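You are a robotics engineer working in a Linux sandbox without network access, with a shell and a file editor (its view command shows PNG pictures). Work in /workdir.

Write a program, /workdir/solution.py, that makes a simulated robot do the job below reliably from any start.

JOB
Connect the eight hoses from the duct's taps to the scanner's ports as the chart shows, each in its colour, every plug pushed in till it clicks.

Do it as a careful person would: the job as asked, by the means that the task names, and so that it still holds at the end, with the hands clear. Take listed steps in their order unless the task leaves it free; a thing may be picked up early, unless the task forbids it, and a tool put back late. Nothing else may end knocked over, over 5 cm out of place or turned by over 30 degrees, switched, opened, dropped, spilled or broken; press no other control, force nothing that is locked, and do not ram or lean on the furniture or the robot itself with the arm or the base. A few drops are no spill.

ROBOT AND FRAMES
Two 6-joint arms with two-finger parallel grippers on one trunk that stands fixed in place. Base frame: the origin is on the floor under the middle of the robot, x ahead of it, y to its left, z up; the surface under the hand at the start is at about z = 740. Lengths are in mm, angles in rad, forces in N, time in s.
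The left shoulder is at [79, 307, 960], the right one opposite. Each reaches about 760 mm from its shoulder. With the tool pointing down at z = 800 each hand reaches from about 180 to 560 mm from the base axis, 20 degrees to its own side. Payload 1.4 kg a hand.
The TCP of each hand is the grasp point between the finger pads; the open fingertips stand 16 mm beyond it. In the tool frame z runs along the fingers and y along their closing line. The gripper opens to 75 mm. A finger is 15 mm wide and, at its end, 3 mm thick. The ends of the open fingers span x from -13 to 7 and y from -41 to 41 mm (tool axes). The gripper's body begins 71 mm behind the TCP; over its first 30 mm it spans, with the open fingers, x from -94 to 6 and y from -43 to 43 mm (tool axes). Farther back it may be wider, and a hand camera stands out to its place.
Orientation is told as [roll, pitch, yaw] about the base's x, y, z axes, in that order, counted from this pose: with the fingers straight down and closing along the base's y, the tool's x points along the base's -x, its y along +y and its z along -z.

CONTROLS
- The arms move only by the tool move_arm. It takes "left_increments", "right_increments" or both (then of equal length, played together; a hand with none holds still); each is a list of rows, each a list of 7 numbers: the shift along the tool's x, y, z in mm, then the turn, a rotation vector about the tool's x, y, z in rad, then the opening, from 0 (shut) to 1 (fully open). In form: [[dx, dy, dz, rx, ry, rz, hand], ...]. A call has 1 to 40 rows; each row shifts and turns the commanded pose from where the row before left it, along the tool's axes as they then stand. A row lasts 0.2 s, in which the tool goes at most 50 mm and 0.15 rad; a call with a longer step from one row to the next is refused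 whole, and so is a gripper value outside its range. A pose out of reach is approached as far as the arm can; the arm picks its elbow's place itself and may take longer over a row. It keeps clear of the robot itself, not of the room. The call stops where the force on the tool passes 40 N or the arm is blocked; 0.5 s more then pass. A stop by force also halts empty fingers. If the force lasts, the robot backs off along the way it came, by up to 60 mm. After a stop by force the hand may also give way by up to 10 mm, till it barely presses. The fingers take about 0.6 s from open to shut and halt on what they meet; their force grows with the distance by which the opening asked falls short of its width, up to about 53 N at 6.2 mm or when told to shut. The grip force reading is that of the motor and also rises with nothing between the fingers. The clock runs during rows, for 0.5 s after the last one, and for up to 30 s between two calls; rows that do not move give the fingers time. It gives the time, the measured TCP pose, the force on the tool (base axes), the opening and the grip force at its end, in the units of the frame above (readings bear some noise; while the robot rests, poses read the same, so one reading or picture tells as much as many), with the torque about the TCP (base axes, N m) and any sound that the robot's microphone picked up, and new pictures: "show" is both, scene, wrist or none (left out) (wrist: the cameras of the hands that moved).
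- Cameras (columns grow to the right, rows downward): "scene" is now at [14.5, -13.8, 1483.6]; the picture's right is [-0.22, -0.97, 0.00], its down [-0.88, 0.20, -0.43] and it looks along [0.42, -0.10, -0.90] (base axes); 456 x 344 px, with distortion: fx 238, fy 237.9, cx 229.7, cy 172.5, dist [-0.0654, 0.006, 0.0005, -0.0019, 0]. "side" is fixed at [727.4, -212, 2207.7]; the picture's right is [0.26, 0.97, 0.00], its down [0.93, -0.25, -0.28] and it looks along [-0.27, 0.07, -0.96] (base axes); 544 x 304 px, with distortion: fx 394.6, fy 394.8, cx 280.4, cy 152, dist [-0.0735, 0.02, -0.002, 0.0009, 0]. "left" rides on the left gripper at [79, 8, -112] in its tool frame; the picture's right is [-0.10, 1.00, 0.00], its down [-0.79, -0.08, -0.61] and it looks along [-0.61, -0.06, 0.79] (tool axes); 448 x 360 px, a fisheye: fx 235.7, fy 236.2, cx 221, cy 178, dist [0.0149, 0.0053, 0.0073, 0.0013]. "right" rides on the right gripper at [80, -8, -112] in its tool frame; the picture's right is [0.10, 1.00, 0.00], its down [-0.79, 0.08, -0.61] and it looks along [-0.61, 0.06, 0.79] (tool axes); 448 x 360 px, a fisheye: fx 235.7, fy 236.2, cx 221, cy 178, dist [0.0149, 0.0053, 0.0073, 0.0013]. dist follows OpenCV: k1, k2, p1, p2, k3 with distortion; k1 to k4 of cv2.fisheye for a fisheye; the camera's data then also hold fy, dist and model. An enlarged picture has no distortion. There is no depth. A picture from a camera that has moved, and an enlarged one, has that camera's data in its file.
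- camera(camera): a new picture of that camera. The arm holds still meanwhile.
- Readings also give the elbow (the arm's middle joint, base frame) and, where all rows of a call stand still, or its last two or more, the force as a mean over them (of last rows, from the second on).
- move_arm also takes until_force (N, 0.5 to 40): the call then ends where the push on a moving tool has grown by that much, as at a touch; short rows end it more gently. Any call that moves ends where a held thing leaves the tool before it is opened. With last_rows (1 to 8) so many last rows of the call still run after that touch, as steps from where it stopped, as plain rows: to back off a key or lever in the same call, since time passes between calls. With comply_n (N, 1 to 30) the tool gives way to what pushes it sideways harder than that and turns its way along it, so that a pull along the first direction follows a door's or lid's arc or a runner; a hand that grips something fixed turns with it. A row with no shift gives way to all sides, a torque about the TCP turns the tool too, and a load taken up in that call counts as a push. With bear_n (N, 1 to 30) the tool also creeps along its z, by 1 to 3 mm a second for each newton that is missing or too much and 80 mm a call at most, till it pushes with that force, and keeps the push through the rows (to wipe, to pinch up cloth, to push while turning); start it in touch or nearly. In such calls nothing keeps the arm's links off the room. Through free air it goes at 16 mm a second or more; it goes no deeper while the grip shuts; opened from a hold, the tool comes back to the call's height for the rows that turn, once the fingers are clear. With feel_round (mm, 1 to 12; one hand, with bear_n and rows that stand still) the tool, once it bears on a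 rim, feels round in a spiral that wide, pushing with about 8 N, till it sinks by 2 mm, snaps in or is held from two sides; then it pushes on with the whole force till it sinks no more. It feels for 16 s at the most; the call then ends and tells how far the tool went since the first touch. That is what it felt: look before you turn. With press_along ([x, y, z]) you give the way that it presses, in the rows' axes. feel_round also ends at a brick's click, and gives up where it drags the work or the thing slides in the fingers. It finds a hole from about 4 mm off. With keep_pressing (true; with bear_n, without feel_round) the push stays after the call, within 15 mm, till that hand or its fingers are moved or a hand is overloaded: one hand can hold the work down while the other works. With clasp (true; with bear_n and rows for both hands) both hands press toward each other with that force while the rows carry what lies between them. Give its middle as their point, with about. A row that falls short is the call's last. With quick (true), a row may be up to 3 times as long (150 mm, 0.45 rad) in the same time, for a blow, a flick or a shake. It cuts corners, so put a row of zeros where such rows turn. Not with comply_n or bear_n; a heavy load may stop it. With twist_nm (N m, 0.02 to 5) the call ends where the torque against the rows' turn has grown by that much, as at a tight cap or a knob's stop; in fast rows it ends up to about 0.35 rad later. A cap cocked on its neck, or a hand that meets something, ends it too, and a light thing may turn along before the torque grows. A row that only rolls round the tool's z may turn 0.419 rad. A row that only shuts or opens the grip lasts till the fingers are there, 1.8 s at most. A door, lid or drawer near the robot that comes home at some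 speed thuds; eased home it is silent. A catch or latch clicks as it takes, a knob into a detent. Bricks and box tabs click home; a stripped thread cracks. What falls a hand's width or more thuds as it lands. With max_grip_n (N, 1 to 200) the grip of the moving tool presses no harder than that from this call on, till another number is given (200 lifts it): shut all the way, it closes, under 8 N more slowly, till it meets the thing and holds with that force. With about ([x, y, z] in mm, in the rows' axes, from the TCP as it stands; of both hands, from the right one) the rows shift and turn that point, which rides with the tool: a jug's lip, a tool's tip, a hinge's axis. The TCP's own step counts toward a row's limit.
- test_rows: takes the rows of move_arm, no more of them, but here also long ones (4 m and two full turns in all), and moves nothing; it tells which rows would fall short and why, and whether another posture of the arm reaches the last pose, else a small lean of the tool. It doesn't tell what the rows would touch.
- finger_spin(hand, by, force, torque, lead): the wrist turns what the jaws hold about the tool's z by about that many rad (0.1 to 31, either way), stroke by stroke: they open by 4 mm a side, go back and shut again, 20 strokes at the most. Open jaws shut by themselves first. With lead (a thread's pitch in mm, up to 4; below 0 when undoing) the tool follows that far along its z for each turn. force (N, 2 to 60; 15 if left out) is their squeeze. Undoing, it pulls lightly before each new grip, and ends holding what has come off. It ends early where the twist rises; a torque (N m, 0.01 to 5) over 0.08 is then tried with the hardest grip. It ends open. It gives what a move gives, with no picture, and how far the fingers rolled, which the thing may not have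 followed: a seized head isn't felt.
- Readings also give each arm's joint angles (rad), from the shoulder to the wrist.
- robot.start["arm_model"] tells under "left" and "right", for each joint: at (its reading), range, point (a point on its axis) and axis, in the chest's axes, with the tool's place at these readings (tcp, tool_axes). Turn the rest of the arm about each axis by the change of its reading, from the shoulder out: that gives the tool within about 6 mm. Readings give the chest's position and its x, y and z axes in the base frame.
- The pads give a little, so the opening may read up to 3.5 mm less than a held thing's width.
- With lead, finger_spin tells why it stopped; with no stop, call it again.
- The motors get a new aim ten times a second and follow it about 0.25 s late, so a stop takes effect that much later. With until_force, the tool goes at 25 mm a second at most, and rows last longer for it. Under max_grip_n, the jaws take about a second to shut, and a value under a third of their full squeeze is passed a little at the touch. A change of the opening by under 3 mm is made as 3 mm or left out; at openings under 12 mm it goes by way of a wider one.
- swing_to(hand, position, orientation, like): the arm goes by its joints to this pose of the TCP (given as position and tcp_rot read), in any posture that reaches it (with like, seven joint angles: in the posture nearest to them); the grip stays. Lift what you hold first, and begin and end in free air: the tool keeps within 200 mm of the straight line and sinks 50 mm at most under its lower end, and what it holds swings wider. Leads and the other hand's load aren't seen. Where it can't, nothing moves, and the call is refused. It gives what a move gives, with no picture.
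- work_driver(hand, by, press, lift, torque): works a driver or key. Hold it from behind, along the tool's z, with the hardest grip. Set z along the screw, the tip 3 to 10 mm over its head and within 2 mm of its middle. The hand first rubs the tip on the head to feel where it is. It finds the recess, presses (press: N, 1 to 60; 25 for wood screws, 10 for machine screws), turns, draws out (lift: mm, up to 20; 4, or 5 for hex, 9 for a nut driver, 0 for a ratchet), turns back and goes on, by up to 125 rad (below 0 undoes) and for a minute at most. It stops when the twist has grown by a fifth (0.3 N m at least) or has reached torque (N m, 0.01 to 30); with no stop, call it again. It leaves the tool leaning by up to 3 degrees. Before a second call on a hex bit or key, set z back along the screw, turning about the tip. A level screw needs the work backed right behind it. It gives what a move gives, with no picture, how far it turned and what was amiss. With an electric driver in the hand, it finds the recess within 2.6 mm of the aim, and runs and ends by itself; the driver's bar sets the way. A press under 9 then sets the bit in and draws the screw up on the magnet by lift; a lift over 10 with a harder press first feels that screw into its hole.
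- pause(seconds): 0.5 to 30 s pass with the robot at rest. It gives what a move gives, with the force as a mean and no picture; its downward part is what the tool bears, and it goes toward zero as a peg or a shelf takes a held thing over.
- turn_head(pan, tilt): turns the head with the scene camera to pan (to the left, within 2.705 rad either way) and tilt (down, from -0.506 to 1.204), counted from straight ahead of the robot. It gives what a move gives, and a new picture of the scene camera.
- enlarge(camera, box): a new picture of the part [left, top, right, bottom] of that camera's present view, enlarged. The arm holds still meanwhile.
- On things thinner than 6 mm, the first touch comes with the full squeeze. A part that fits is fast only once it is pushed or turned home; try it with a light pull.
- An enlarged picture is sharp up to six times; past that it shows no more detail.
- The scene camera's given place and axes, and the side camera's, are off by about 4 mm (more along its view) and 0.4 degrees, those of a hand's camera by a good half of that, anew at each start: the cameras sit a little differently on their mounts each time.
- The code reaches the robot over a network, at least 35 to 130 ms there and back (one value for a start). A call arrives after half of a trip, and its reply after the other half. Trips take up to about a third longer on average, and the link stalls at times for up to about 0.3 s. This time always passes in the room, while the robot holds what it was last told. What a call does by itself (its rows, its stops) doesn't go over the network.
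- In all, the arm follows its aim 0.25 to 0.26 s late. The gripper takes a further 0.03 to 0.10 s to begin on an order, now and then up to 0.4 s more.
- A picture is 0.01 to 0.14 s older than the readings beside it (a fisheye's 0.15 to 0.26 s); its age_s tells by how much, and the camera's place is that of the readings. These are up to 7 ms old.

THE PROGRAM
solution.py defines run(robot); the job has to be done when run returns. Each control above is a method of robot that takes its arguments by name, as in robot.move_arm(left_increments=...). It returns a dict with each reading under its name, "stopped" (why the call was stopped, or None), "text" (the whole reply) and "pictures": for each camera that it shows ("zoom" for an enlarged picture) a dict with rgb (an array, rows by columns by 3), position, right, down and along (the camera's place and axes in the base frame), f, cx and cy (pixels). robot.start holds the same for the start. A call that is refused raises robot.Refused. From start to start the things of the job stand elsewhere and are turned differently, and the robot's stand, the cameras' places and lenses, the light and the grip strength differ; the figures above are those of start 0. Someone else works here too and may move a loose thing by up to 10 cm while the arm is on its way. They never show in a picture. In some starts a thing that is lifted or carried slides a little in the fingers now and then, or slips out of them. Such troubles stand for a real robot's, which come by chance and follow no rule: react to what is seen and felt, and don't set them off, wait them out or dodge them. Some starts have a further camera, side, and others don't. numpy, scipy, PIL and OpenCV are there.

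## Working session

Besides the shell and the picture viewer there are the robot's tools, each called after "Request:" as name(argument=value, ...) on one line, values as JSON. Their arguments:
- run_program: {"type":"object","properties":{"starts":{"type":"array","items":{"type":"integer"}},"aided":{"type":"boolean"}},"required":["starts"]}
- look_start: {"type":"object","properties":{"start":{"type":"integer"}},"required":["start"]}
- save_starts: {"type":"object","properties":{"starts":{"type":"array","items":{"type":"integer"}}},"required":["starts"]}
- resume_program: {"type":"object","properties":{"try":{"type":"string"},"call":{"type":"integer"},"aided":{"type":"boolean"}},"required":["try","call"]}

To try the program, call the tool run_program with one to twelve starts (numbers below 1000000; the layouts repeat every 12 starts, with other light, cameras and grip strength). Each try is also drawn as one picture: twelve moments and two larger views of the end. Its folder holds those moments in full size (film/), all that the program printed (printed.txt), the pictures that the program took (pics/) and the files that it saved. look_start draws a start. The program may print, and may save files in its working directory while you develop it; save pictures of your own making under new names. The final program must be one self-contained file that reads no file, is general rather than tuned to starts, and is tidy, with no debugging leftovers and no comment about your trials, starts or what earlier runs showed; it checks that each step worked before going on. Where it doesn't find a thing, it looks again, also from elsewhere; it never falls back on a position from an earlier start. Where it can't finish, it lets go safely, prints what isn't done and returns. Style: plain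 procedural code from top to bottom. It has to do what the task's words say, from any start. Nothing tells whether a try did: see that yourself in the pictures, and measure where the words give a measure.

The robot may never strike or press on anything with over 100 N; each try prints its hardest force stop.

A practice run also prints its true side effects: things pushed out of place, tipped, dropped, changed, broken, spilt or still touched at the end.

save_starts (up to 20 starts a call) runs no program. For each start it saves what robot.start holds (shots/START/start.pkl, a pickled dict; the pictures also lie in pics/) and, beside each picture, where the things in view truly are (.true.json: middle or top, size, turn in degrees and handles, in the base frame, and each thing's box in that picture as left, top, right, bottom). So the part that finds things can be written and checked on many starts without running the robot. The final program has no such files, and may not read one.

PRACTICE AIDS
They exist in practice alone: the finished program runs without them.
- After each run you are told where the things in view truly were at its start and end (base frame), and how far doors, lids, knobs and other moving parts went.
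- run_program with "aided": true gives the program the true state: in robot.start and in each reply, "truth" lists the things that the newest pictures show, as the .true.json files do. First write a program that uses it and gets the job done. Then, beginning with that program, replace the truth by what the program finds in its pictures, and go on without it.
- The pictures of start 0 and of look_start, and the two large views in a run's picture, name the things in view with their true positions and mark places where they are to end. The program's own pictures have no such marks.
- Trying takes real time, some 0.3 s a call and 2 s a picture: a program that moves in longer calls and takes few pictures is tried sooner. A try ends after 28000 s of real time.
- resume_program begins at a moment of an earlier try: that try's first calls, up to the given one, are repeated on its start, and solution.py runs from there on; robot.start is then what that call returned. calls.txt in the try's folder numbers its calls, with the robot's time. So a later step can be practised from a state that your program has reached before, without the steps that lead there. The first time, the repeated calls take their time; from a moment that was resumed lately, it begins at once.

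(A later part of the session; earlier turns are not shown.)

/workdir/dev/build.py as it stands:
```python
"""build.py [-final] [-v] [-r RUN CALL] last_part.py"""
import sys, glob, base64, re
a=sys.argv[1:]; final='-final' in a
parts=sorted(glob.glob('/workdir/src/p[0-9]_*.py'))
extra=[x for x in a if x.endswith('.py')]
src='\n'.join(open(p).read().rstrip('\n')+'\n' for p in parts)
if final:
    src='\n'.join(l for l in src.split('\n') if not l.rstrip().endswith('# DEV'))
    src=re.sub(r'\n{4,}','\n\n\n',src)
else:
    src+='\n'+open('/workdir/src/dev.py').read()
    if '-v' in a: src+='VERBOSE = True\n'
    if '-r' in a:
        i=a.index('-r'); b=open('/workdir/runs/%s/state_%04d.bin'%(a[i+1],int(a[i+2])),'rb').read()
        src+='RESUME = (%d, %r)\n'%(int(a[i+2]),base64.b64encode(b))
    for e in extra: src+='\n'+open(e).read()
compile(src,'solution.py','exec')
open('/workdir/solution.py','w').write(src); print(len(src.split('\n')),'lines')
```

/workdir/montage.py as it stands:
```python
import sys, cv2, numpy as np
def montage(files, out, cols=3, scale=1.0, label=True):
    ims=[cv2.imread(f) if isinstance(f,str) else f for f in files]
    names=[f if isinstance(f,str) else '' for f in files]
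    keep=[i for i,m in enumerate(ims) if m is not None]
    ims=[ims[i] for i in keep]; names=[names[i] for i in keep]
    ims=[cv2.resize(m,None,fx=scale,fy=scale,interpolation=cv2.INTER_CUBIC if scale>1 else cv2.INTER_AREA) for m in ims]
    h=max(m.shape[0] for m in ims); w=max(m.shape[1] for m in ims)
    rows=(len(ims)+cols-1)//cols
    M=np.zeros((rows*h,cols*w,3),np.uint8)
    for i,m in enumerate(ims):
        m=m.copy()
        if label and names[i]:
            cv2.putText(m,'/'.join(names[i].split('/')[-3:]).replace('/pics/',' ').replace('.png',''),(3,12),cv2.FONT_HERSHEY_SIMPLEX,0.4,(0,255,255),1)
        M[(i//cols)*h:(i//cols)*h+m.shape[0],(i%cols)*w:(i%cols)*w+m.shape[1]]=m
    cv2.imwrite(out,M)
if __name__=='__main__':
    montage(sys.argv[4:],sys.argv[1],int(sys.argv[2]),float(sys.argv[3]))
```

Request:
resume_program(try="054_start59", call=689, aided=true)

```text
start 59: the program ran to its end; ended at 1225 s after 83 calls; force stops 1, the hardest at 46 N; side effects: none; picture: runs/058_start59/film.png
truly, at the start (base frame, mm): red test hose middle [379.0, 439.0, 744.0]; red hose plug middle [371.0, 337.0, 747.0], turned -173.0 degrees; red hose plug middle [412.0, 342.0, 747.0], turned -173.0 degrees; red test hose middle [461.0, 373.0, 745.0]; red hose plug middle [415.0, 280.0, 747.0], turned 167.0 degrees; red hose plug middle [463.0, 270.0, 747.0], turned 169.0 degrees; red test hose middle [549.0, 285.0, 749.0]; red hose plug middle [514.0, 185.0, 747.0], turned -172.0 degrees; red hose plug middle [556.0, 191.0, 747.0], turned -172.0 degrees; red test hose middle [516.0, 362.0, 745.0]; red hose plug middle [550.0, 265.0, 747.0], turned -147.0 degrees; red hose plug middle [591.0, 290.0, 747.0], turned -146.0 degrees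; blue test hose middle [352.0, -345.0, 744.0]; blue hose plug middle [345.0, -243.0, 747.0], turned -8.0 degrees; blue hose plug middle [386.0, -248.0, 747.0], turned -8.0 degrees; blue test hose middle [446.0, -393.0, 744.0]
truly, at the end (base frame, mm): red test hose middle [505.0, 91.0, 905.0]; red hose plug middle [604.0, 55.0, 856.0], turned 44.0 degrees; red hose plug middle [437.0, 105.0, 790.0], turned -78.0 degrees; red test hose middle [517.0, 28.0, 903.0]; red hose plug middle [605.0, 95.0, 856.0], turned 60.0 degrees; red hose plug middle [437.0, -21.0, 790.0], turned -45.0 degrees; red test hose middle [500.0, 134.0, 906.0]; red hose plug middle [605.0, 135.0, 856.0], turned 60.0 degrees; red hose plug middle [437.0, 147.0, 790.0], turned -16.0 degrees; red test hose middle [525.0, 99.0, 898.0]; red hose plug middle [605.0, 175.0, 856.0], turned -77.0 degrees; red hose plug middle [437.0, 63.0, 790.0], turned 118.0 degrees; blue test hose middle [504.0, -91.0, 901.0]; blue hose plug middle [605.0, -55.0, 856.0], turned 133.0 degrees; blue hose plug middle [437.0, -105.0, 790.0], turned -119.0 degrees; blue test hose middle [512.0, -38.0, 901.0]
[('D', '2', 'red'), ('C', '5', 'red'), ('B', '1', 'red'), ('A', '3', 'red'), ('E', '7', 'blue'), ('F', '4', 'blue'), ('G', '8', 'blue'), ('H', '6', 'blue')] ['1', '2', '3', '4', '5', '6', '7', '8', 'A', 'B', 'C', 'D', 'E', 'F', 'G', 'H']
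```

```bash
cd /workdir; python3 dev/sum.py runs/057* runs/058*; grep -E "lying|feel|held" runs/058*/out.txt | head -20 | cut -c1-150
```

```text
## runs/057_start49
490 B1: Slllh Hhh H-6hhh f0.32/0.69 B+ 1+ (571 force) B@28 1@28
## runs/058_start59
689 H6: Sllllh Hhhh f0.2/0.61 H+ 6+ H@28 6@28
 701 1105.9 lying r [ 641. -375.  739.] pin 12.0 y 15.9 dep 91.6 th 54.1 side -6.2 roll -10 mis 0.00 q 0.00 w 49.6
 703 1108.6 lying r [ 645. -375.  738.] pin 10.6 y 6.7 dep 33.6 th 55.3 side -5.5 roll -3 mis 0.00 q 0.88 w 32.8
 706 1113.2   feel 9.0 [-0.1 -0.2 -0.7] 744.8
 707 1113.2 lying r [ 646. -375.  737.] pin 7.2 y -5.3 dep 18.7 th 54.3 side -7.2 roll -3 mis 0.00 q 0.83 w 32.8
 710 1117.3   feel 8.9 [-0.5 -0.5 -2.4] 740.6
 711 1117.3 lying r [ 644. -375.  738.] pin 7.1 y -3.0 dep 14.1 th 57.1 side -4.5 roll -4 mis 0.00 q 0.92 w 32.8
 714 1120.9 held r [ 646. -377.  819.] pin 6.7 y 0.1 dep 14.6 th 56.8 side 0.3 roll -5 mis 0.05 q 0.87 w 14.8
 727 1152.5 held l [ 314.    6. 1010.] pin 8.3 y -0.1 dep 8.7 th 52.6 side -0.3 roll -24 mis 0.05 q 0.83 w 13.6
 729 1158.8 held l [ 370.   96. 1046.] pin 8.5 y -0.2 dep 8.5 th 52.8 side -0.0 roll -26 mis 0.07 q 0.90 w 13.6
 730 1158.8 held r [ 432.  -95. 1049.] pin 7.7 y 0.1 dep 13.6 th 57.5 side 0.1 roll -5 mis 0.07 q 0.90 w 14.8
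 733 1166.5 held r [ 612. -171.  922.] pin 7.7 y -0.3 dep 13.7 th 57.6 side 0.1 roll -5 mis 0.08 q 0.87 w 14.8
 736 1170.8 watch r H s 0.93 ahead -3.7 left -0.3 h 19.2 view -0.2 -0.4 lean 0.6 held [19.5  0.2 29.2]
 738 1172.5 watch r H s 0.88 ahead 0.3 left -0.4 h 7.6 view 1.7 -0.9 lean 0.4 held [19.8  0.2 29.4]
 742 1176.8 watch r H s 0.93 ahead 0.7 left 0.3 h -3.1 view 0.1 0.3 lean 0.2 held [19.5 -0.6 29.8]
 743 1176.8 held l [449. -61. 859.] pin 8.7 y -0.1 dep 8.9 th 53.3 side -0.1 roll -26 mis 0.04 q 0.86 w 13.2
 746 1181.8 watch l 6 s 0.95 ahead -3.4 left 5.5 h 20.3 view 2.8 5.1 lean 1.1 held [22.4 -0.4 27.5]
 748 1183.5 watch l 6 s 0.94 ahead -1.1 left 0.3 h 8.5 view 1.8 0.1 lean 0.7 held [22.5 -0.2 27.1]
 754 1189.2 watch l 6 s 0.95 ahead 0.6 left -0.3 h -3.0 view -0.5 -0.2 lean 0.9 held [22.4 -0.1 27.1]
 756 1192.1 watch r H s 0.92 ahead 1.8 left 0.4 h -8.1 view 0.0 0.5 lean 0.2 held [19.8  0.4 29.6]
 758 1194.7 watch l 6 s 0.94 ahead 3.4 left -0.4 h -8.0 view 0.4 -0.1 lean 0.5 held [22.3  0.1 27.7]
```

```bash
cd /workdir; python3 dev/build.py; grep -c "RESUME = (" solution.py; grep -n "^def run" solution.py; python3 -m pyflakes solution.py 2>/dev/null | head; rm -rf dev/src_v5; cp -r src dev/src_v5; ls runs | tail -4
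```

```text
1970 lines
0
1881:def run(robot):
055_start53
056_start49
057_start49
058_start59
```

Request:
run_program(starts=[60,61,62,63,64,65,66,67,68,69,70,71], aided=false)

```text
start 60: the program ran to its end; ended at 1188 s after 743 calls; force stops 0; side effects: none; picture: runs/059_start60/film.png
truly, at the start (base frame, mm): red test hose middle [361.0, 207.0, 744.0]; red hose plug middle [313.0, 116.0, 747.0], turned 165.0 degrees; red hose plug middle [354.0, 104.0, 747.0], turned 164.0 degrees; red test hose middle [519.0, 147.0, 744.0]; red hose plug middle [442.0, 79.0, 747.0], turned 143.0 degrees; red hose plug middle [476.0, 54.0, 747.0], turned 143.0 degrees; red test hose middle [452.0, 288.0, 744.0]; red hose plug middle [477.0, 189.0, 747.0], turned -153.0 degrees; red hose plug middle [516.0, 208.0, 747.0], turned -153.0 degrees; red test hose middle [552.0, 238.0, 745.0]; red hose plug middle [591.0, 142.0, 747.0], turned -147.0 degrees; red hose plug middle [630.0, 171.0, 747.0], turned -143.0 degrees; blue test hose middle [347.0, -593.0, 744.0]; blue hose plug middle [300.0, -502.0, 747.0], turned 16.0 degrees; blue hose plug middle [340.0, -490.0, 747.0], turned 16.0 degrees; blue test hose middle [416.0, -480.0, 744.0]
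truly, at the end (base frame, mm): red test hose middle [461.0, -95.0, 902.0]; red hose plug middle [555.0, -95.0, 856.0], turned 43.0 degrees; red hose plug middle [387.0, -45.0, 790.0], turned -66.0 degrees; red test hose middle [458.0, -4.0, 910.0]; red hose plug middle [555.0, -15.0, 856.0], turned 53.0 degrees; red hose plug middle [387.0, -3.0, 790.0], turned -64.0 degrees; red test hose middle [469.0, -122.0, 903.0]; red hose plug middle [555.0, -55.0, 856.0], turned 60.0 degrees; red hose plug middle [387.0, -171.0, 790.0], turned -72.0 degrees; red test hose middle [479.0, -48.0, 887.0]; red hose plug middle [387.0, -87.0, 790.0], turned -21.0 degrees; red hose plug middle [555.0, 25.0, 856.0], turned 64.0 degrees; blue test hose middle [465.0, -184.0, 903.0]; blue hose plug middle [555.0, -245.0, 856.0], turned 116.0 degrees; blue hose plug middle [387.0, -129.0, 790.0], turned -113.0 degrees; blue test hose middle [465.0, -235.0, 905.0]
All eight hoses are connected.

start 61: the program ran to its end; ended at 1326 s after 858 calls; force stops 0; side effects: none; picture: runs/059_start61/film.png
truly, at the start (base frame, mm): red test hose middle [323.0, 267.0, 744.0]; red hose plug middle [306.0, 166.0, 747.0], turned -178.0 degrees; red hose plug middle [348.0, 167.0, 747.0], turned -178.0 degrees; red test hose middle [431.0, 150.0, 748.0]; red hose plug middle [451.0, 53.0, 747.0], turned -163.0 degrees; red hose plug middle [492.0, 65.0, 747.0], turned -163.0 degrees; red test hose middle [465.0, 238.0, 744.0]; red hose plug middle [420.0, 146.0, 747.0], turned 166.0 degrees; red hose plug middle [461.0, 136.0, 747.0], turned 166.0 degrees; red test hose middle [696.0, 234.0, 744.0]; red hose plug middle [683.0, 132.0, 747.0], turned 161.0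 degrees; blue test hose middle [315.0, -522.0, 746.0]; blue hose plug middle [296.0, -422.0, 747.0], turned 0.0 degrees; blue hose plug middle [329.0, -421.0, 747.0], turned 3.0 degrees; blue test hose middle [366.0, -503.0, 744.0]; blue hose plug middle [395.0, -405.0, 747.0], turned -27.0 degrees
truly, at the end (base frame, mm): red test hose middle [474.0, -91.0, 879.0]; red hose plug middle [387.0, -45.0, 790.0], turned -20.0 degrees; red hose plug middle [555.0, -95.0, 856.0], turned 48.0 degrees; red test hose middle [463.0, -110.0, 905.0]; red hose plug middle [555.0, -55.0, 856.0], turned 81.0 degrees; red hose plug middle [387.0, -171.0, 791.0], turned -38.0 degrees; red test hose middle [476.0, -33.0, 881.0]; red hose plug middle [387.0, -3.0, 790.0], turned -17.0 degrees; red hose plug middle [555.0, -15.0, 856.0], turned 57.0 degrees; red test hose middle [462.0, -32.0, 903.0]; red hose plug middle [555.0, 25.0, 856.0], turned 68.0 degrees; red hose plug middle [387.0, -87.0, 790.0], turned -65.0 degrees; blue test hose middle [457.0, -229.0, 898.0]; blue hose plug middle [555.0, -205.0, 856.0], turned 140.0 degrees; blue hose plug middle [387.0, -255.0, 790.0], turned -104.0 degrees; blue test hose middle [461.0, -188.0, 901.0]
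red hose from C to 5: the plug is not where it was seen
red hose from C to 5: the fingers did not close on the plug
All eight hoses are connected.

start 62: the program ran to its end; ended at 2384 s after 1744 calls; force stops 2, the hardest at 44 N; side effects: none; picture: runs/059_start62/film.png
truly, at the start (base frame, mm): red test hose middle [264.0, 233.0, 744.0]; red hose plug middle [202.0, 151.0, 747.0], turned 155.0 degrees; red hose plug middle [240.0, 133.0, 747.0], turned 155.0 degrees; red test hose middle [360.0, 273.0, 744.0]; red hose plug middle [290.0, 198.0, 747.0], turned 149.0 degrees; red hose plug middle [326.0, 176.0, 747.0], turned 149.0 degrees; red test hose middle [427.0, 160.0, 744.0]; red hose plug middle [362.0, 84.0, 747.0], turned 145.0 degrees; red hose plug middle [396.0, 60.0, 747.0], turned 145.0 degrees; red test hose middle [513.0, 234.0, 744.0]; red hose plug middle [455.0, 149.0, 747.0], turned 157.0 degrees; red hose plug middle [494.0, 133.0, 747.0], turned 157.0 degrees; blue test hose middle [208.0, -518.0, 745.0]; blue hose plug middle [209.0, -422.0, 749.0], turned -176.0 degrees; blue hose plug middle [272.0, -443.0, 752.0], turned 134.0 degrees; blue test hose middle [294.0, -470.0, 744.0]
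truly, at the end (base frame, mm): red test hose middle [382.0, -67.0, 867.0]; red hose plug middle [287.0, -121.0, 790.0], turned -4.0 degrees; red hose plug middle [455.0, -5.0, 856.0], turned 57.0 degrees; red test hose middle [386.0, -38.0, 863.0]; red hose plug middle [287.0, 5.0, 790.0], turned -9.0 degrees; red hose plug middle [455.0, -45.0, 856.0], turned 39.0 degrees; red test hose middle [385.0, 35.0, 860.0]; red hose plug middle [455.0, 35.0, 856.0], turned 2.0 degrees; red hose plug middle [288.0, 48.0, 790.0], turned -62.0 degrees; red test hose middle [367.0, 23.0, 901.0]; red hose plug middle [455.0, 75.0, 856.0], turned 147.0 degrees; red hose plug middle [288.0, -37.0, 790.0], turned -2.0 degrees; blue test hose middle [357.0, -247.0, 910.0]; blue hose plug middle [287.0, -247.0, 790.0], turned 53.0 degrees; blue hose plug middle [455.0, -235.0, 856.0], turned -45.0 degrees; blue test hose middle [380.0, -134.0, 863.0]
red hose from B to 1: the pin does not go into hole 1
red hose from B to 1: the pin does not find hole 1
red hose from B to 1: the pin does not find hole 1
red hose from B to 1: an arm was held up
red hose from B to 1: the hand is held back
hole 1: the fingers do not get round the plug in its hole
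red hose from A to 3: the fingers do not get down to the plug
red hose from A to 3: the fingers do not get down to the plug
All eight hoses are connected.

start 63: the program ran to its end; ended at 1130 s after 741 calls; force stops 2, the hardest at 40 N; side effects: none; picture: runs/059_start63/film.png
truly, at the start (base frame, mm): red test hose middle [278.0, 264.0, 744.0]; red hose plug middle [293.0, 163.0, 747.0], turned -159.0 degrees; red hose plug middle [332.0, 177.0, 747.0], turned -160.0 degrees; red test hose middle [415.0, 199.0, 744.0]; red hose plug middle [451.0, 103.0, 747.0], turned -147.0 degrees; red hose plug middle [486.0, 125.0, 747.0], turned -147.0 degrees; red test hose middle [495.0, 337.0, 744.0]; red hose plug middle [464.0, 240.0, 747.0], turned 175.0 degrees; red hose plug middle [506.0, 234.0, 747.0], turned 175.0 degrees; red test hose middle [563.0, 312.0, 744.0]; red hose plug middle [563.0, 211.0, 747.0], turned -169.0 degrees; red hose plug middle [593.0, 215.0, 747.0], turned -174.0 degrees; blue test hose middle [344.0, -445.0, 744.0]; blue hose plug middle [299.0, -353.0, 747.0], turned 14.0 degrees; blue hose plug middle [340.0, -343.0, 747.0], turned 14.0 degrees; blue test hose middle [460.0, -414.0, 744.0]
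truly, at the end (base frame, mm): red test hose middle [474.0, -40.0, 866.0]; red hose plug middle [387.0, 5.0, 790.0], turned -17.0 degrees; red hose plug middle [555.0, -45.0, 856.0], turned 42.0 degrees; red test hose middle [486.0, 0.0, 879.0]; red hose plug middle [387.0, -37.0, 790.0], turned -16.0 degrees; red hose plug middle [555.0, 75.0, 856.0], turned 66.0 degrees; red test hose middle [462.0, -59.0, 901.0]; red hose plug middle [555.0, -5.0, 856.0], turned 59.0 degrees; red hose plug middle [388.0, -121.0, 790.0], turned -88.0 degrees; red test hose middle [458.0, 47.0, 910.0]; red hose plug middle [555.0, 35.0, 856.0], turned 50.0 degrees; red hose plug middle [387.0, 47.0, 790.0], turned -71.0 degrees; blue test hose middle [465.0, -189.0, 900.0]; blue hose plug middle [387.0, -205.0, 790.0], turned 20.0 degrees; blue hose plug middle [555.0, -155.0, 856.0], turned 139.0 degrees; blue test hose middle [460.0, -139.0, 901.0]
All eight hoses are connected.

start 64: the program ran to its end; ended at 1173 s after 787 calls; force stops 1, the hardest at 40 N; side effects: none; picture: runs/059_start64/film.png
truly, at the start (base frame, mm): red test hose middle [457.0, 271.0, 745.0]; red hose plug middle [406.0, 182.0, 747.0], turned 162.0 degrees; red hose plug middle [446.0, 168.0, 747.0], turned 163.0 degrees; red test hose middle [298.0, 310.0, 744.0]; red hose plug middle [279.0, 209.0, 747.0], turned -179.0 degrees; red hose plug middle [321.0, 210.0, 747.0], turned -179.0 degrees; red test hose middle [499.0, 329.0, 744.0]; red hose plug middle [488.0, 227.0, 747.0], turned -174.0 degrees; red hose plug middle [532.0, 232.0, 747.0], turned -173.0 degrees; red test hose middle [646.0, 301.0, 744.0]; red hose plug middle [637.0, 199.0, 747.0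], turned -173.0 degrees; red hose plug middle [679.0, 204.0, 747.0], turned -173.0 degrees; blue test hose middle [276.0, -393.0, 744.0]; blue hose plug middle [312.0, -297.0, 747.0], turned -32.0 degrees; blue hose plug middle [348.0, -319.0, 747.0], turned -32.0 degrees; blue test hose middle [389.0, -457.0, 744.0]
truly, at the end (base frame, mm): red test hose middle [469.0, -18.0, 904.0]; red hose plug middle [555.0, 45.0, 856.0], turned 58.0 degrees; red hose plug middle [387.0, -71.0, 790.0], turned -60.0 degrees; red test hose middle [463.0, 41.0, 906.0]; red hose plug middle [555.0, 5.0, 856.0], turned 41.0 degrees; red hose plug middle [387.0, 55.0, 790.0], turned -61.0 degrees; red test hose middle [457.0, 88.0, 910.0]; red hose plug middle [555.0, 85.0, 856.0], turned 51.0 degrees; red hose plug middle [387.0, 97.0, 790.0], turned -61.0 degrees; red test hose middle [467.0, 64.0, 905.0]; red hose plug middle [555.0, 125.0, 856.0], turned 69.0 degrees; red hose plug middle [387.0, 13.0, 790.0], turned -62.0 degrees; blue test hose middle [463.0, -128.0, 906.0]; blue hose plug middle [555.0, -105.0, 856.0], turned 137.0 degrees; blue hose plug middle [387.0, -155.0, 790.0], turned -101.0 degrees; blue test hose middle [456.0, -185.0, 907.0]
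red hose from D to 2: an arm was held up
blue hose from F to 4: an arm was held up
All eight hoses are connected.

start 65: the program ran to its end; ended at 1869 s after 1193 calls; force stops 2, the hardest at 40 N; side effects: none; picture: runs/059_start65/film.png
truly, at the start (base frame, mm): red test hose middle [294.0, 253.0, 744.0]; red hose plug middle [237.0, 167.0, 747.0], turned 158.0 degrees; red hose plug middle [276.0, 152.0, 747.0], turned 158.0 degrees; red test hose middle [404.0, 171.0, 744.0]; red hose plug middle [370.0, 85.0, 747.0], turned 152.0 degrees; red hose plug middle [407.0, 66.0, 747.0], turned 152.0 degrees; red test hose middle [428.0, 284.0, 744.0]; red hose plug middle [438.0, 182.0, 747.0], turned -162.0 degrees; red hose plug middle [478.0, 194.0, 747.0], turned -162.0 degrees; red test hose middle [598.0, 185.0, 744.0]; red hose plug middle [571.0, 85.0, 747.0], turned 177.0 degrees; red hose plug middle [613.0, 83.0, 747.0], turned 177.0 degrees; blue test hose middle [310.0, -503.0, 744.0]; blue hose plug middle [243.0, -428.0, 747.0], turned 34.0 degrees; blue hose plug middle [278.0, -404.0, 747.0], turned 34.0 degrees; blue test hose middle [408.0, -584.0, 744.0]
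truly, at the end (base frame, mm): red test hose middle [427.0, -86.0, 863.0]; red hose plug middle [337.0, -45.0, 790.0], turned -10.0 degrees; red hose plug middle [505.0, -95.0, 856.0], turned 44.0 degrees; red test hose middle [427.0, -33.0, 900.0]; red hose plug middle [505.0, 25.0, 856.0], turned 88.0 degrees; red hose plug middle [338.0, -87.0, 790.0], turned 160.0 degrees; red test hose middle [431.0, -123.0, 870.0]; red hose plug middle [337.0, -171.0, 790.0], turned -8.0 degrees; red hose plug middle [505.0, -55.0, 856.0], turned 54.0 degrees; red test hose middle [410.0, -9.0, 911.0]; red hose plug middle [505.0, -15.0, 856.0], turned 52.0 degrees; red hose plug middle [337.0, -3.0, 790.0], turned -58.0 degrees; blue test hose middle [425.0, -235.0, 879.0]; blue hose plug middle [505.0, -205.0, 856.0], turned -130.0 degrees; blue hose plug middle [337.0, -255.0, 790.0], turned -104.0 degrees; blue test hose middle [407.0, -287.0, 904.0]
red hose from B to 1: the hand is held back
red hose from B to 1: the hand is held back
red hose from B to 1: the hand is held back
blue hose from E to 7: the hand is held back
All eight hoses are connected.

start 66: the program ran to its end; ended at 1922 s after 1125 calls; force stops 0; side effects: none; picture: runs/059_start66/film.png
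truly, at the start (base frame, mm): red test hose middle [303.0, 443.0, 744.0]; red hose plug middle [297.0, 340.0, 747.0], turned -171.0 degrees; red hose plug middle [339.0, 346.0, 747.0], turned -171.0 degrees; red test hose middle [426.0, 326.0, 744.0]; red hose plug middle [461.0, 230.0, 747.0], turned -148.0 degrees; red hose plug middle [497.0, 252.0, 747.0], turned -148.0 degrees; red test hose middle [488.0, 448.0, 744.0]; red hose plug middle [476.0, 346.0, 747.0], turned -175.0 degrees; red hose plug middle [517.0, 350.0, 747.0], turned -175.0 degrees; red test hose middle [574.0, 366.0, 744.0]; red hose plug middle [599.0, 266.0, 747.0], turned -154.0 degrees; red hose plug middle [637.0, 285.0, 747.0], turned -154.0 degrees; blue test hose middle [320.0, -392.0, 745.0]; blue hose plug middle [304.0, -290.0, 747.0], turned -2.0 degrees; blue hose plug middle [349.0, -293.0, 747.0], turned -4.0 degrees; blue test hose middle [367.0, -350.0, 744.0]
truly, at the end (base frame, mm): red test hose middle [474.0, 109.0, 866.0]; red hose plug middle [387.0, 155.0, 790.0], turned -18.0 degrees; red hose plug middle [555.0, 105.0, 856.0], turned 43.0 degrees; red test hose middle [458.0, 195.0, 910.0]; red hose plug middle [555.0, 185.0, 856.0], turned 51.0 degrees; red hose plug middle [387.0, 197.0, 790.0], turned -59.0 degrees; red test hose middle [464.0, 86.0, 902.0]; red hose plug middle [555.0, 145.0, 856.0], turned 58.0 degrees; red hose plug middle [387.0, 29.0, 790.0], turned -64.0 degrees; red test hose middle [485.0, 150.0, 882.0]; red hose plug middle [387.0, 113.0, 790.0], turned -17.0 degrees; red hose plug middle [555.0, 225.0, 856.0], turned 67.0 degrees; blue test hose middle [463.0, -31.0, 907.0]; blue hose plug middle [555.0, -5.0, 856.0], turned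 137.0 degrees; blue hose plug middle [387.0, -55.0, 790.0], turned -106.0 degrees; blue test hose middle [466.0, 17.0, 903.0]
All eight hoses are connected.

start 67: the program ran to its end; ended at 1188 s after 748 calls; force stops 2, the hardest at 40 N; side effects: none; picture: runs/059_start67/film.png
truly, at the start (base frame, mm): red test hose middle [260.0, 332.0, 744.0]; red hose plug middle [263.0, 229.0, 747.0], turned -167.0 degrees; red hose plug middle [303.0, 239.0, 747.0], turned -167.0 degrees; red test hose middle [375.0, 316.0, 744.0]; red hose plug middle [351.0, 216.0, 747.0], turned 178.0 degrees; red hose plug middle [393.0, 215.0, 747.0], turned 178.0 degrees; red test hose middle [454.0, 234.0, 744.0]; red hose plug middle [414.0, 139.0, 747.0], turned 169.0 degrees; red hose plug middle [456.0, 132.0, 747.0], turned 169.0 degrees; red test hose middle [515.0, 313.0, 744.0]; red hose plug middle [516.0, 210.0, 747.0], turned -167.0 degrees; red hose plug middle [557.0, 219.0, 747.0], turned -167.0 degrees; blue test hose middle [224.0, -438.0, 744.0]; blue hose plug middle [258.0, -342.0, 747.0], turned -31.0 degrees; blue hose plug middle [294.0, -363.0, 747.0], turned -31.0 degrees; blue test hose middle [377.0, -428.0, 744.0]
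truly, at the end (base frame, mm): red test hose middle [426.0, -35.0, 864.0]; red hose plug middle [337.0, 5.0, 790.0], turned -12.0 degrees; red hose plug middle [505.0, -45.0, 856.0], turned 42.0 degrees; red test hose middle [411.0, -52.0, 896.0]; red hose plug middle [505.0, -5.0, 856.0], turned 56.0 degrees; red hose plug middle [337.0, -121.0, 790.0], turned -82.0 degrees; red test hose middle [410.0, 42.0, 910.0]; red hose plug middle [504.0, 35.0, 856.0], turned 50.0 degrees; red hose plug middle [337.0, 47.0, 790.0], turned -72.0 degrees; red test hose middle [433.0, -2.0, 898.0]; red hose plug middle [505.0, 75.0, 856.0], turned 64.0 degrees; red hose plug middle [337.0, -37.0, 790.0], turned 103.0 degrees; blue test hose middle [425.0, -163.0, 862.0]; blue hose plug middle [337.0, -205.0, 790.0], turned -160.0 degrees; blue hose plug middle [505.0, -155.0, 856.0], turned 139.0 degrees; blue test hose middle [414.0, -231.0, 905.0]
All eight hoses are connected.

start 68: the program ran to its end; ended at 1193 s after 791 calls; force stops 2, the hardest at 42 N; side effects: none; picture: runs/059_start68/film.png
truly, at the start (base frame, mm): red test hose middle [343.0, 268.0, 744.0]; red hose plug middle [354.0, 166.0, 747.0], turned -161.0 degrees; red hose plug middle [394.0, 180.0, 747.0], turned -162.0 degrees; red test hose middle [275.0, 331.0, 744.0]; red hose plug middle [233.0, 238.0, 747.0], turned 167.0 degrees; red hose plug middle [272.0, 227.0, 747.0], turned 169.0 degrees; red test hose middle [425.0, 356.0, 744.0]; red hose plug middle [390.0, 259.0, 747.0], turned 172.0 degrees; red hose plug middle [432.0, 253.0, 747.0], turned 172.0 degrees; red test hose middle [530.0, 309.0, 744.0]; red hose plug middle [538.0, 206.0, 747.0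], turned -163.0 degrees; red hose plug middle [578.0, 218.0, 747.0], turned -163.0 degrees; blue test hose middle [189.0, -433.0, 744.0]; blue hose plug middle [189.0, -331.0, 747.0], turned -12.0 degrees; blue hose plug middle [230.0, -339.0, 747.0], turned -12.0 degrees; blue test hose middle [293.0, -434.0, 744.0]
truly, at the end (base frame, mm): red test hose middle [358.0, 100.0, 910.0]; red hose plug middle [455.0, 85.0, 856.0], turned 48.0 degrees; red hose plug middle [287.0, 97.0, 790.0], turned -61.0 degrees; red test hose middle [381.0, -16.0, 861.0]; red hose plug middle [287.0, -71.0, 790.0], turned -2.0 degrees; red hose plug middle [455.0, 45.0, 856.0], turned 54.0 degrees; red test hose middle [380.0, 17.0, 862.0]; red hose plug middle [288.0, 55.0, 790.0], turned -7.0 degrees; red hose plug middle [455.0, 5.0, 856.0], turned 40.0 degrees; red test hose middle [371.0, 64.0, 905.0]; red hose plug middle [455.0, 125.0, 856.0], turned 63.0 degrees; red hose plug middle [288.0, 13.0, 791.0], turned -58.0 degrees; blue test hose middle [378.0, -163.0, 889.0]; blue hose plug middle [287.0, -114.0, 790.0], turned -173.0 degrees; blue hose plug middle [455.0, -225.0, 856.0], turned 108.0 degrees; blue test hose middle [365.0, -117.0, 906.0]
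All eight hoses are connected.

start 69: the program ran to its end; ended at 1400 s after 933 calls; force stops 0; side effects: none; picture: runs/059_start69/film.png
truly, at the start (base frame, mm): red test hose middle [294.0, 406.0, 744.0]; red hose plug middle [300.0, 303.0, 747.0], turned -165.0 degrees; red hose plug middle [341.0, 314.0, 747.0], turned -165.0 degrees; red test hose middle [413.0, 427.0, 744.0]; red hose plug middle [401.0, 325.0, 747.0], turned -175.0 degrees; red hose plug middle [443.0, 329.0, 747.0], turned -175.0 degrees; red test hose middle [533.0, 333.0, 748.0]; red hose plug middle [467.0, 262.0, 748.0], turned -48.0 degrees; red hose plug middle [495.0, 241.0, 747.0], turned -18.0 degrees; red test hose middle [579.0, 315.0, 744.0]; red hose plug middle [656.0, 244.0, 747.0], turned -143.0 degrees; blue test hose middle [373.0, -323.0, 744.0]; blue hose plug middle [308.0, -244.0, 747.0], turned 29.0 degrees; blue hose plug middle [344.0, -224.0, 747.0], turned 28.0 degrees; blue test hose middle [409.0, -424.0, 746.0]; blue hose plug middle [370.0, -328.0, 747.0], turned 9.0 degrees
truly, at the end (base frame, mm): red test hose middle [473.0, 61.0, 865.0]; red hose plug middle [387.0, 105.0, 790.0], turned -19.0 degrees; red hose plug middle [555.0, 55.0, 856.0], turned 39.0 degrees; red test hose middle [463.0, 39.0, 902.0]; red hose plug middle [555.0, 95.0, 856.0], turned 56.0 degrees; red hose plug middle [387.0, -21.0, 790.0], turned -68.0 degrees; red test hose middle [456.0, 146.0, 910.0]; red hose plug middle [387.0, 147.0, 790.0], turned 130.0 degrees; red hose plug middle [555.0, 135.0, 856.0], turned -132.0 degrees; red test hose middle [468.0, 115.0, 904.0]; red hose plug middle [388.0, 63.0, 790.0], turned 115.0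 degrees; red hose plug middle [555.0, 175.0, 856.0], turned -113.0 degrees; blue test hose middle [465.0, -81.0, 905.0]; blue hose plug middle [555.0, -55.0, 856.0], turned 141.0 degrees; blue hose plug middle [387.0, -105.0, 790.0], turned -104.0 degrees; blue test hose middle [456.0, -145.0, 908.0]
red hose from B to 1: the plug is not where it was seen
blue hose from G to 8: the plug is not where it was seen
All eight hoses are connected.

start 70: the program ran to its end; ended at 1224 s after 820 calls; force stops 0; side effects: none; picture: runs/059_start70/film.png
truly, at the start (base frame, mm): red test hose middle [354.0, 208.0, 744.0]; red hose plug middle [292.0, 126.0, 747.0], turned 155.0 degrees; red hose plug middle [330.0, 108.0, 747.0], turned 155.0 degrees; red test hose middle [440.0, 205.0, 744.0]; red hose plug middle [451.0, 104.0, 747.0], turned -165.0 degrees; red hose plug middle [492.0, 115.0, 747.0], turned -165.0 degrees; red test hose middle [478.0, 297.0, 744.0]; red hose plug middle [473.0, 194.0, 747.0], turned -171.0 degrees; red hose plug middle [515.0, 201.0, 747.0], turned -171.0 degrees; red test hose middle [672.0, 297.0, 744.0]; red hose plug middle [620.0, 208.0, 747.0], turned 162.0 degrees; red hose plug middle [660.0, 195.0, 747.0], turned 162.0 degrees; blue test hose middle [324.0, -531.0, 745.0]; blue hose plug middle [305.0, -429.0, 747.0], turned 0.0 degrees; blue hose plug middle [354.0, -432.0, 747.0], turned -5.0 degrees; blue test hose middle [507.0, -394.0, 744.0]
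truly, at the end (base frame, mm): red test hose middle [475.0, -35.0, 861.0]; red hose plug middle [387.0, 5.0, 790.0], turned -19.0 degrees; red hose plug middle [555.0, -45.0, 856.0], turned 39.0 degrees; red test hose middle [458.0, 44.0, 909.0]; red hose plug middle [555.0, 35.0, 856.0], turned 48.0 degrees; red hose plug middle [387.0, 47.0, 790.0], turned -69.0 degrees; red test hose middle [481.0, -79.0, 878.0]; red hose plug middle [387.0, -121.0, 790.0], turned -15.0 degrees; red hose plug middle [555.0, -5.0, 856.0], turned 53.0 degrees; red test hose middle [468.0, 14.0, 904.0]; red hose plug middle [555.0, 75.0, 856.0], turned 52.0 degrees; red hose plug middle [387.0, -37.0, 790.0], turned -70.0 degrees; blue test hose middle [467.0, -130.0, 903.0]; blue hose plug middle [555.0, -195.0, 856.0], turned 118.0 degrees; blue hose plug middle [387.0, -79.0, 790.0], turned -125.0 degrees; blue test hose middle [462.0, -177.0, 905.0]
red hose from A to 3: the hose is not where it was seen
blue hose from G to 8: an arm was held up
All eight hoses are connected.

start 71: the program ran to its end; ended at 1254 s after 797 calls; force stops 1, the hardest at 42 N; side effects: none; picture: runs/059_start71/film.png
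truly, at the start (base frame, mm): red test hose middle [380.0, 439.0, 744.0]; red hose plug middle [371.0, 337.0, 747.0], turned -173.0 degrees; red hose plug middle [412.0, 342.0, 747.0], turned -173.0 degrees; red test hose middle [461.0, 373.0, 745.0]; red hose plug middle [415.0, 280.0, 747.0], turned 167.0 degrees; red hose plug middle [463.0, 270.0, 747.0], turned 169.0 degrees; red test hose middle [549.0, 284.0, 749.0]; red hose plug middle [514.0, 185.0, 747.0], turned -172.0 degrees; red hose plug middle [556.0, 191.0, 747.0], turned -172.0 degrees; red test hose middle [516.0, 362.0, 745.0]; red hose plug middle [551.0, 265.0, 747.0], turned -147.0 degrees; red hose plug middle [591.0, 290.0, 747.0], turned -146.0 degrees; blue test hose middle [352.0, -345.0, 744.0]; blue hose plug middle [345.0, -243.0, 747.0], turned -8.0 degrees; blue hose plug middle [386.0, -248.0, 747.0], turned -8.0 degrees; blue test hose middle [446.0, -393.0, 744.0]
truly, at the end (base frame, mm): red test hose middle [513.0, 86.0, 909.0]; red hose plug middle [605.0, 55.0, 856.0], turned 45.0 degrees; red hose plug middle [437.0, 105.0, 790.0], turned -76.0 degrees; red test hose middle [524.0, 24.0, 902.0]; red hose plug middle [605.0, 95.0, 856.0], turned 62.0 degrees; red hose plug middle [437.0, -21.0, 790.0], turned -41.0 degrees; red test hose middle [513.0, 117.0, 902.0]; red hose plug middle [605.0, 175.0, 856.0], turned 79.0 degrees; red hose plug middle [437.0, 63.0, 790.0], turned -55.0 degrees; red test hose middle [507.0, 145.0, 907.0]; red hose plug middle [437.0, 147.0, 790.0], turned 105.0 degrees; red hose plug middle [605.0, 135.0, 856.0], turned -128.0 degrees; blue test hose middle [509.0, -92.0, 903.0]; blue hose plug middle [605.0, -55.0, 856.0], turned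 133.0 degrees; blue hose plug middle [437.0, -105.0, 790.0], turned -120.0 degrees; blue test hose middle [526.0, -104.0, 900.0]
blue hose from F to 4: an arm was held up
All eight hoses are connected.
```

```bash
cd /workdir; python3 dev/sum.py runs/059_start* | cut -c1-360
```

```text
## runs/059_start60
13 D2: Slllh Hhhhh f0.44/0.45 D+ 2+ D@28 2@28
94 C5: Slllh Hhhhh f0.77/0.41 C+ 5+ C@28 5@34
175 B1: Slllh Hhhh f0.44/0.31 B+ 1+ B@28 1@28
254 A3: S P(3.6) Slllh Hhhh f0.81/0.26 A+ 3+ A@28 3@34
356 E7: Slllh Hhhh f0.59/0.44 E+ 7+ E@28 7@28
429 F4: Slllh Hhhh f0.27/0.69 F+ 4+ F@28 4@28
504 G8: S P(3.4) S P(3.4) Sllllh Hhhh f0.65/0.55 G- G+ 8+ G@28 8@28
641 H6: S P(2.7) Slllh Hhhh f0.45/0.57 H+ 6+ H@28 6@28
## runs/059_start61
13 D2: Slllh Hhhh f0.63/0.26 D+ 2+ (75 blocked) D@28 2@28
83 C5: S !95[the plug is not where it was seen]
96 C5: Sllll LOST(119) !119[the fingers did not close on the plug]
121 C5: S P(3.7) Sllllh Hhhh f0.96/0.09 C+ 5+ C@28 5@28
223 B1: S P(2.9) Slllh Hhhh f0.61/0.08 B+ 1+ B@28 1@28
324 A3: S P(0.0) P(3.3) S P(3.5) Slllh Hhhh f0.73/0.51 A+ 3+ A@28 3@28
452 E7: Slllh Hhhh f0.46/0.59 E+ 7+ E@28 7@28
532 F4: Slllh Hhhh f0.24/0.48 F+ 4+ F@28 4@28
607 G8: Slllh Hhhhh f0.37/0.91 G+ 8+ G@28 8@28
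696 H6: S P(2.2) S P(3.3) S P(2.9) Slllh Hhhh f0.62/0.59 H+ 6+ H@28 6@28
## runs/059_start62
13 D2: Slllh Hhhhh f0.51/0.14 D+ 2+ D@28 <tilted 19 55.0 [ 1.6  2.1 -2.7]> 2@34s
93 C5: Slllh Hhhh f0.59/0.23 C+ 5+ 5:14/5.4 5:20/7.2 C@28 <tilted 19 54.9 [ 0.   2.4 -1.3]> (186 force) 5@34s
189 B1: S P(3.8) Slllh Hhhhh f0.64/0.47 B+ 1+ 1:14/3.9 1:20/4.3 1- 1+ 1:14/1.9 1+ 1:14/3.9 1:20/5.0 !347[the pin does not go into hole 1]
359 B1:h Hhhh f0.25/0.58 B+ 1- 1- 1- 1- 1- 1- 1- !538[the pin does not find hole 1]
547 B1:h Hhhhhhhhh H-6hhhhhh H-15hh Hhhhh f0.26/0.71 B+ 1- 1- 1- 1- 1- 1- 1- !788[the pin does not find hole 1]
802 B1: S P(3.6) Slll (844 thud left the tool) !844[an arm was held up] LOST(844)
846 B1: Slllh Hhhhh f0.63/0.45 B+ !908[the hand is held back]
917 B1:h Hhhh f0.16/0.55 B+ 1+ B@28 <tilted 24 55.0 [ 0.3 -1.1 -1.9]>~~~~~ !993[the fingers do not get round the plug in its hole]~~~~~ <tilted 23 55.1 [-0.8  2.9 -2.1]> 1@38s
1018 A3: S S P(3.2) S Sllllll !1079[the fingers do not get down to the plug]
1080 A3: S Sllllll !1115[the fingers do not get down to the plug]
1116 A3: S Slllh Hhh H-6hhh LOST(1160)h H-6hhh LOST(1172)h H-15hhhhh f0.87/1.12h Hhhh f0.86/0.58 A- A+ 3+ A@28 <tilted 20 55.0 [ 0.1  1.  -2.8]> 3@28s
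1272 E7: Sllllh Hhhh f0.45/0.52 E+ 7+ E@34 <tilted 20 54.9 [-0.4  2.9  5.8]> 7@28s
1371 F4: Slllh Hhhh f0.11/0.58 F+ 4- 4+ F@28 <tilted 21 55.3 [-0.9  3.   5.9]> (1476 force) 4@40s
1479 G8: Slllh Hhhh f0.32/0.85 G+ 8+ G@28 <tilted 22 54.9 [0.7 3.  6. ]> 8@28s
1560 H6: S P(3.6) Sllllh Hhhhh f0.4/0.72 H- H- H- H- H+ 6+ H@28 <tilted 24 55.0 [-2.5  3.8  7.1]> 6@28s
## runs/059_start63
13 D2: Slllh Hhhh f0.6/0.62 D+ 2+ D@28 2@28
91 C5: Slllh Hhhhh f0.67/0.66 C+ 5+ C@28 5@28
168 B1: Sllllh Hhhhh f0.54/0.52 B+ 1+ B@28 1@28
254 A3: S P(3.9) Slllh Hhhh f0.58/0.1 A+ 3+ A@28 (347 force) 3@28
350 E7: Slllh Hhhh H-6h H-15hhhh <poor grip 0.98>h H-15hhh f0.83/0.41 E+ 7+ E@28 7@28
461 F4: Slllh Hhhhh f0.61/0.57 F+ 4+ F@28 (536 force) 4@28
539 G8: Slllh Hhhhh f0.38/0.43 G+ 8+ G@28 8@28
617 H6: S P(2.7) Slllh Hhhhh f0.43/0.43 H- H+ 6+ H@28 6@28
## runs/059_start64
13 D2: Slll (28 left the tool) !28[an arm was held up] LOST(28)
30 D2: Slllh Hhhh f0.43/0.34 D+ 2+ D@28 2@28
103 C5: Slllh Hhhhh f0.48/0.39 C+ 5+ C@28 5@28
183 B1: Slllh Hhhh f0.46/0.44 B+ 1+ B@28 1@28
260 A3: S P(2.3) Slllh Hhhh f0.56/0.5 A+ 3+ A@28 3@28
362 E7: Slllh Hhhhh f0.52/0.48 E+ 7+ E@28 7@28
453 F4: Slll (472 thud left the tool) !472[an arm was held up] LOST(472)
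474 F4: Slllh Hhhhh f0.36/0.49 F+ 4+ F@28 4@28
553 G8: Slllh Hhhhh f0.47/0.56 G+ 8+ G@28 (650 force) 8@34
653 H6: S P(2.3) Slllh Hhhhh f0.38/0.55 H+ 6- 6+ H@28 6@28
## runs/059_start65
15 D2: Slllh Hhhh f0.73/0.16 D+ 2+ D@28 2@28
90 C5: Sllllh Hhhh f0.79/0.15 C+ 5+ 5:14/4.7 5:20/8.2 C@28 (177 force) 5@34
180 B1: Slllh Hhhh LOST(212)h Hhhhhhhhh H-6hhh f0.69/0.45 B+ !281[the hand is held back]
290 B1:h Hhhhh H-6hhhh H-15hhh <poor grip 1.22>h H-15hhhh f0.64/0.46 B+ !380[the hand is held back]
389 B1:h Hhhh H-6hhh f0.62/0.4 B+ !441[the hand is held back]
455 B1: S P(3.1) Slllh Hhhhh f0.7/0.44 B+ 1+ B@28 1@28
556 A3: S Slllh Hhhhhhh H-6hhhhhh <poor grip 1.50>h H-6hhhhh <poor grip 1.62>h H-15hhh f0.46/0.62 A+ 3+ A@28 <tilted 25 58.0 [-1.6 -0.1  1.5]> 3@34s
709 E7: Slllh Hhhhh f0.48/0.46 E+ !776[the hand is held back]
785 E7:h Hhhhhhh <poor grip 1.01>h Hhhhh f0.55/0.79 E+ 7+ E@28 7@28
865 F4: Sllllh Hhhhh f0.43/0.58 F+ 4+ F@28 (944 force) 4@28
947 G8: S P(3.8) Slllh Hhhh H-6hhh H-15hhhhh f0.8/0.63 G+ 8+ G@28 8@28
1075 H6: S P(2.9) Slllh Hhhh f0.38/0.48 H- H+ 6+ H@28 6@28
## runs/059_start66
13 D2: Slllh Hhhh f0.5/0.27 D+ 2+ D@28 2@28
88 C5: Slllh Hhhhh f0.47/0.36 C+ 5+ C@28 5@28
167 B1: Slllh Hhhh f0.73/0.38 B+ 1+ B@28 1@28
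241 A3: S P(3.7) Slllh Hhhh f0.51/0.43 A+ 3+ A@28 3@28
336 E7: Slllh Hhhhh f0.33/0.52 E+ 7+ E@28 7@28
415 F4: Slllh Hhhhh f0.46/0.47 F+ 4+ F@28 4@28
493 G8: Slllh Hhhhhh H-6hhh H-15hhhhhhh <poor grip 1.09>h H-15hhh LOST(575)h Hhhhhh <poor grip 1.10>h Hhhh <poor grip 1.02>h H72hhhhhhhh H24hh <no handover> Slllh Hhhhhhhh H-6hh H-15hhhhhhhh Hhhh <poor grip 0.99>h Hhhh <poor grip 1.20>h H72hhhhhhhh H24hhh <no handover> Slllh Hhh H-6hhhhhhh H-15hhhhhhhh Hhh H72hhh H24h <no handover> Slllh Hhh H-6hhh <poor gri
1020 H6: S P(2.0) Slllh Hhhh f0.51/0.36 H+ 6+ H@28 6@28
## runs/059_start67
13 D2: Slllh Hhhh f0.54/0.23 D+ 2+ D@28 2@34
85 C5: Slllh Hhhhh f0.6/0.74 C+ 5+ 5:14/5.2 5:20/8.1 C@28 <tilted 24 54.4 [ 0.1 -0.  -1.9]> 5@28s
172 B1: Slllh Hhhhh f0.5/0.74 B+ 1+ B@28 1@28
252 A3: Slllh Hhhh H-6hhh <poor grip 1.44>h H-6hhh <poor grip 1.26>h H-15hhhh f0.56/0.61 A+ 3+ (359 force) A@28 <tilted 25 53.8 [ 1.4 -0.9 -1.4]> 3@34s
373 E7: Slllh Hhhh f0.41/0.63 E+ 7+ E@28 7@28
447 F4: Slllh Hhhh f0.05/0.77 F+ 4+ F@28 (521 force) 4@28
524 G8: Slllllh Hhhhh <poor grip 1.41>h Hhhhh <poor grip 1.01>h H-6hhh f0.4/0.55 G+ 8+ G@28 8@28
639 H6: S P(2.9) Slllh Hhhhh f0.35/0.5 H+ 6+ H@28 6@28
## runs/059_start68
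13 D2: Slllh Hhhh f0.49/0.5 D+ 2+ D@28 <tilted 22 55.4 [-0.8 -2.2  4.9]> 2@34s
93 C5: Slllh Hhhh f0.87/0.22 C+ 5+ C@28 <tilted 21 56.7 [-2.1 -0.5  3.8]> 5@34s
176 B1: Slllh Hhhh f0.67/0.33 B+ 1+ B@28 <tilted 19 55.9 [-0.6 -2.1  4.1]> 1@34s
263 A3: Slllh Hhhh f0.51/0.43 A+ 3+ A@28 <tilted 19 56.2 [-1.2  0.1  4.8]> (349 force) 3@40s
352 E7: Slllh Hhhhh f0.26/0.6 E+ 7+ E@34 <tilted 20 56.0 [ 0.7 -0.5 -0.2]> 7@34s
448 F4: Slllh Hhhh f0.39/0.55 F+ 4+ F@28 <tilted 21 56.2 [ 0.3 -0.9 -1. ]> (538 force) 4@34s
541 G8: S P(4.1) Slllh Hhhhh f0.06/0.63 G+ 8- 8+ G@28 <tilted 19 56.6 [ 1.   0.3 -0.3]> 8@28s
676 H6: S P(3.9) Slllh Hhhh f0.57/0.4 H+ 6+ H@28 <tilted 21 56.0 [ 1.1  0.6 -1.1]> 6@28s
## runs/059_start69
13 D2: Slllh Hhhh f0.45/0.24 D+ 2+ D@28 2@28
84 C5: Slllh Hhhhh f0.48/0.43 C+ 5+ C@28 5@28
166 B1: S P(4.3) S !200[the plug is not where it was seen]
201 B1: S P(3.1) Slllh Hhhh f0.5/0.31 B+ 1+ B@28 1@28
295 A3: S P(3.8) Slllh Hhhh f0.67/0.39 A+ 3+ A@28 3@28
396 E7: Sllllh Hhhhh f0.47/0.57 E- E+ 7+ E@28 7@28
494 F4: S P(3.5) Sllllh Hhhhh f0.41/0.59 F+ 4+ F@28 4@34
603 G8: S P(3.2) S !636[the plug is not where it was seen]
637 G8: S P(3.8) Sllllh Hhhh f0.24/0.66 G+ 8- 8+ G@28 8@28
769 H6: S P(2.2) Slllh Hhhhhh f0.23/0.65 H- H- H+ 6- 6+ H@28 6@28
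## runs/059_start70
13 D2: Slllh Hhhh f0.77/0.22 D+ 2+ D@28 2@28
86 C5: Sllllh Hhhh f0.55/0.13 C+ 5+ C@28 5@28
166 B1: Sllllh Hhhhh f0.59/0.53 B+ 1+ B@28 1@28
248 A3: S !260[the hose is not where it was seen]
261 A3: S P(3.0) Slllh Hhhhh f0.92/0.51 A- A+ 3+ A@28 3@28
379 E7: Slllh Hhhhh f0.37/0.6 E+ 7- 7+ E@28 7@28
491 F4: Sllllh Hhhhhh f0.27/0.65 F+ 4+ F@28 4@28
576 G8: Slll (595 left the tool) !595[an arm was held up] LOST(595)
597 G8: Slllh Hhhh H-6h H-15hhhh f0.79/0.62 G+ 8- 8+ G@28 8@28
714 H6: S P(3.0) Slllh Hhhhh f0.42/0.64 H+ 6+ H@28 6@28
## runs/059_start71
13 D2: Slllh Hhhhh f0.5/0.56 D+ 2+ (80 blocked) D@28 (85 force) 2@28
88 C5: Slllh Hhhhh f0.53/0.54 C+ 5+ C@28 5@28
163 B1: S P(3.2) Slllh Hhhh f0.51/0.32 B+ 1+ B@28 1@28
266 A3: Slllh Hhhhh f0.68/0.56 A+ 3+ A@28 3@28
344 E7: Slllh Hhhhh f0.49/0.58 E+ 7+ E@28 7@28
432 F4: Slll <shallow grip> Slll (475 left the tool) !475[an arm was held up] LOST(475)
477 F4: Slllh Hhhhh f0.46/0.63 F+ 4+ F@28 4@28
559 G8: Slllh Hhhhh f0.47/0.66 G+ 8+ G@28 8@28
635 H6: S P(0.0) P(25.4) S P(3.5) Slllh Hhhhhh f0.95/0.77 H+ 6- 6+ H@28 6@28
```

```bash
cd /workdir; python3 montage.py tmp/m.png 4 1.0 runs/059_start*/*_end.jpg; grep -h "no click heard" runs/059_start*/out.txt | wc -l; for d in runs/059_start*; do grep -c SEAT $d/out.txt; done | tr '\n' ' '
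```

```text
0
16 16 16 16 16 16 16 16 16 16 16 16 
```

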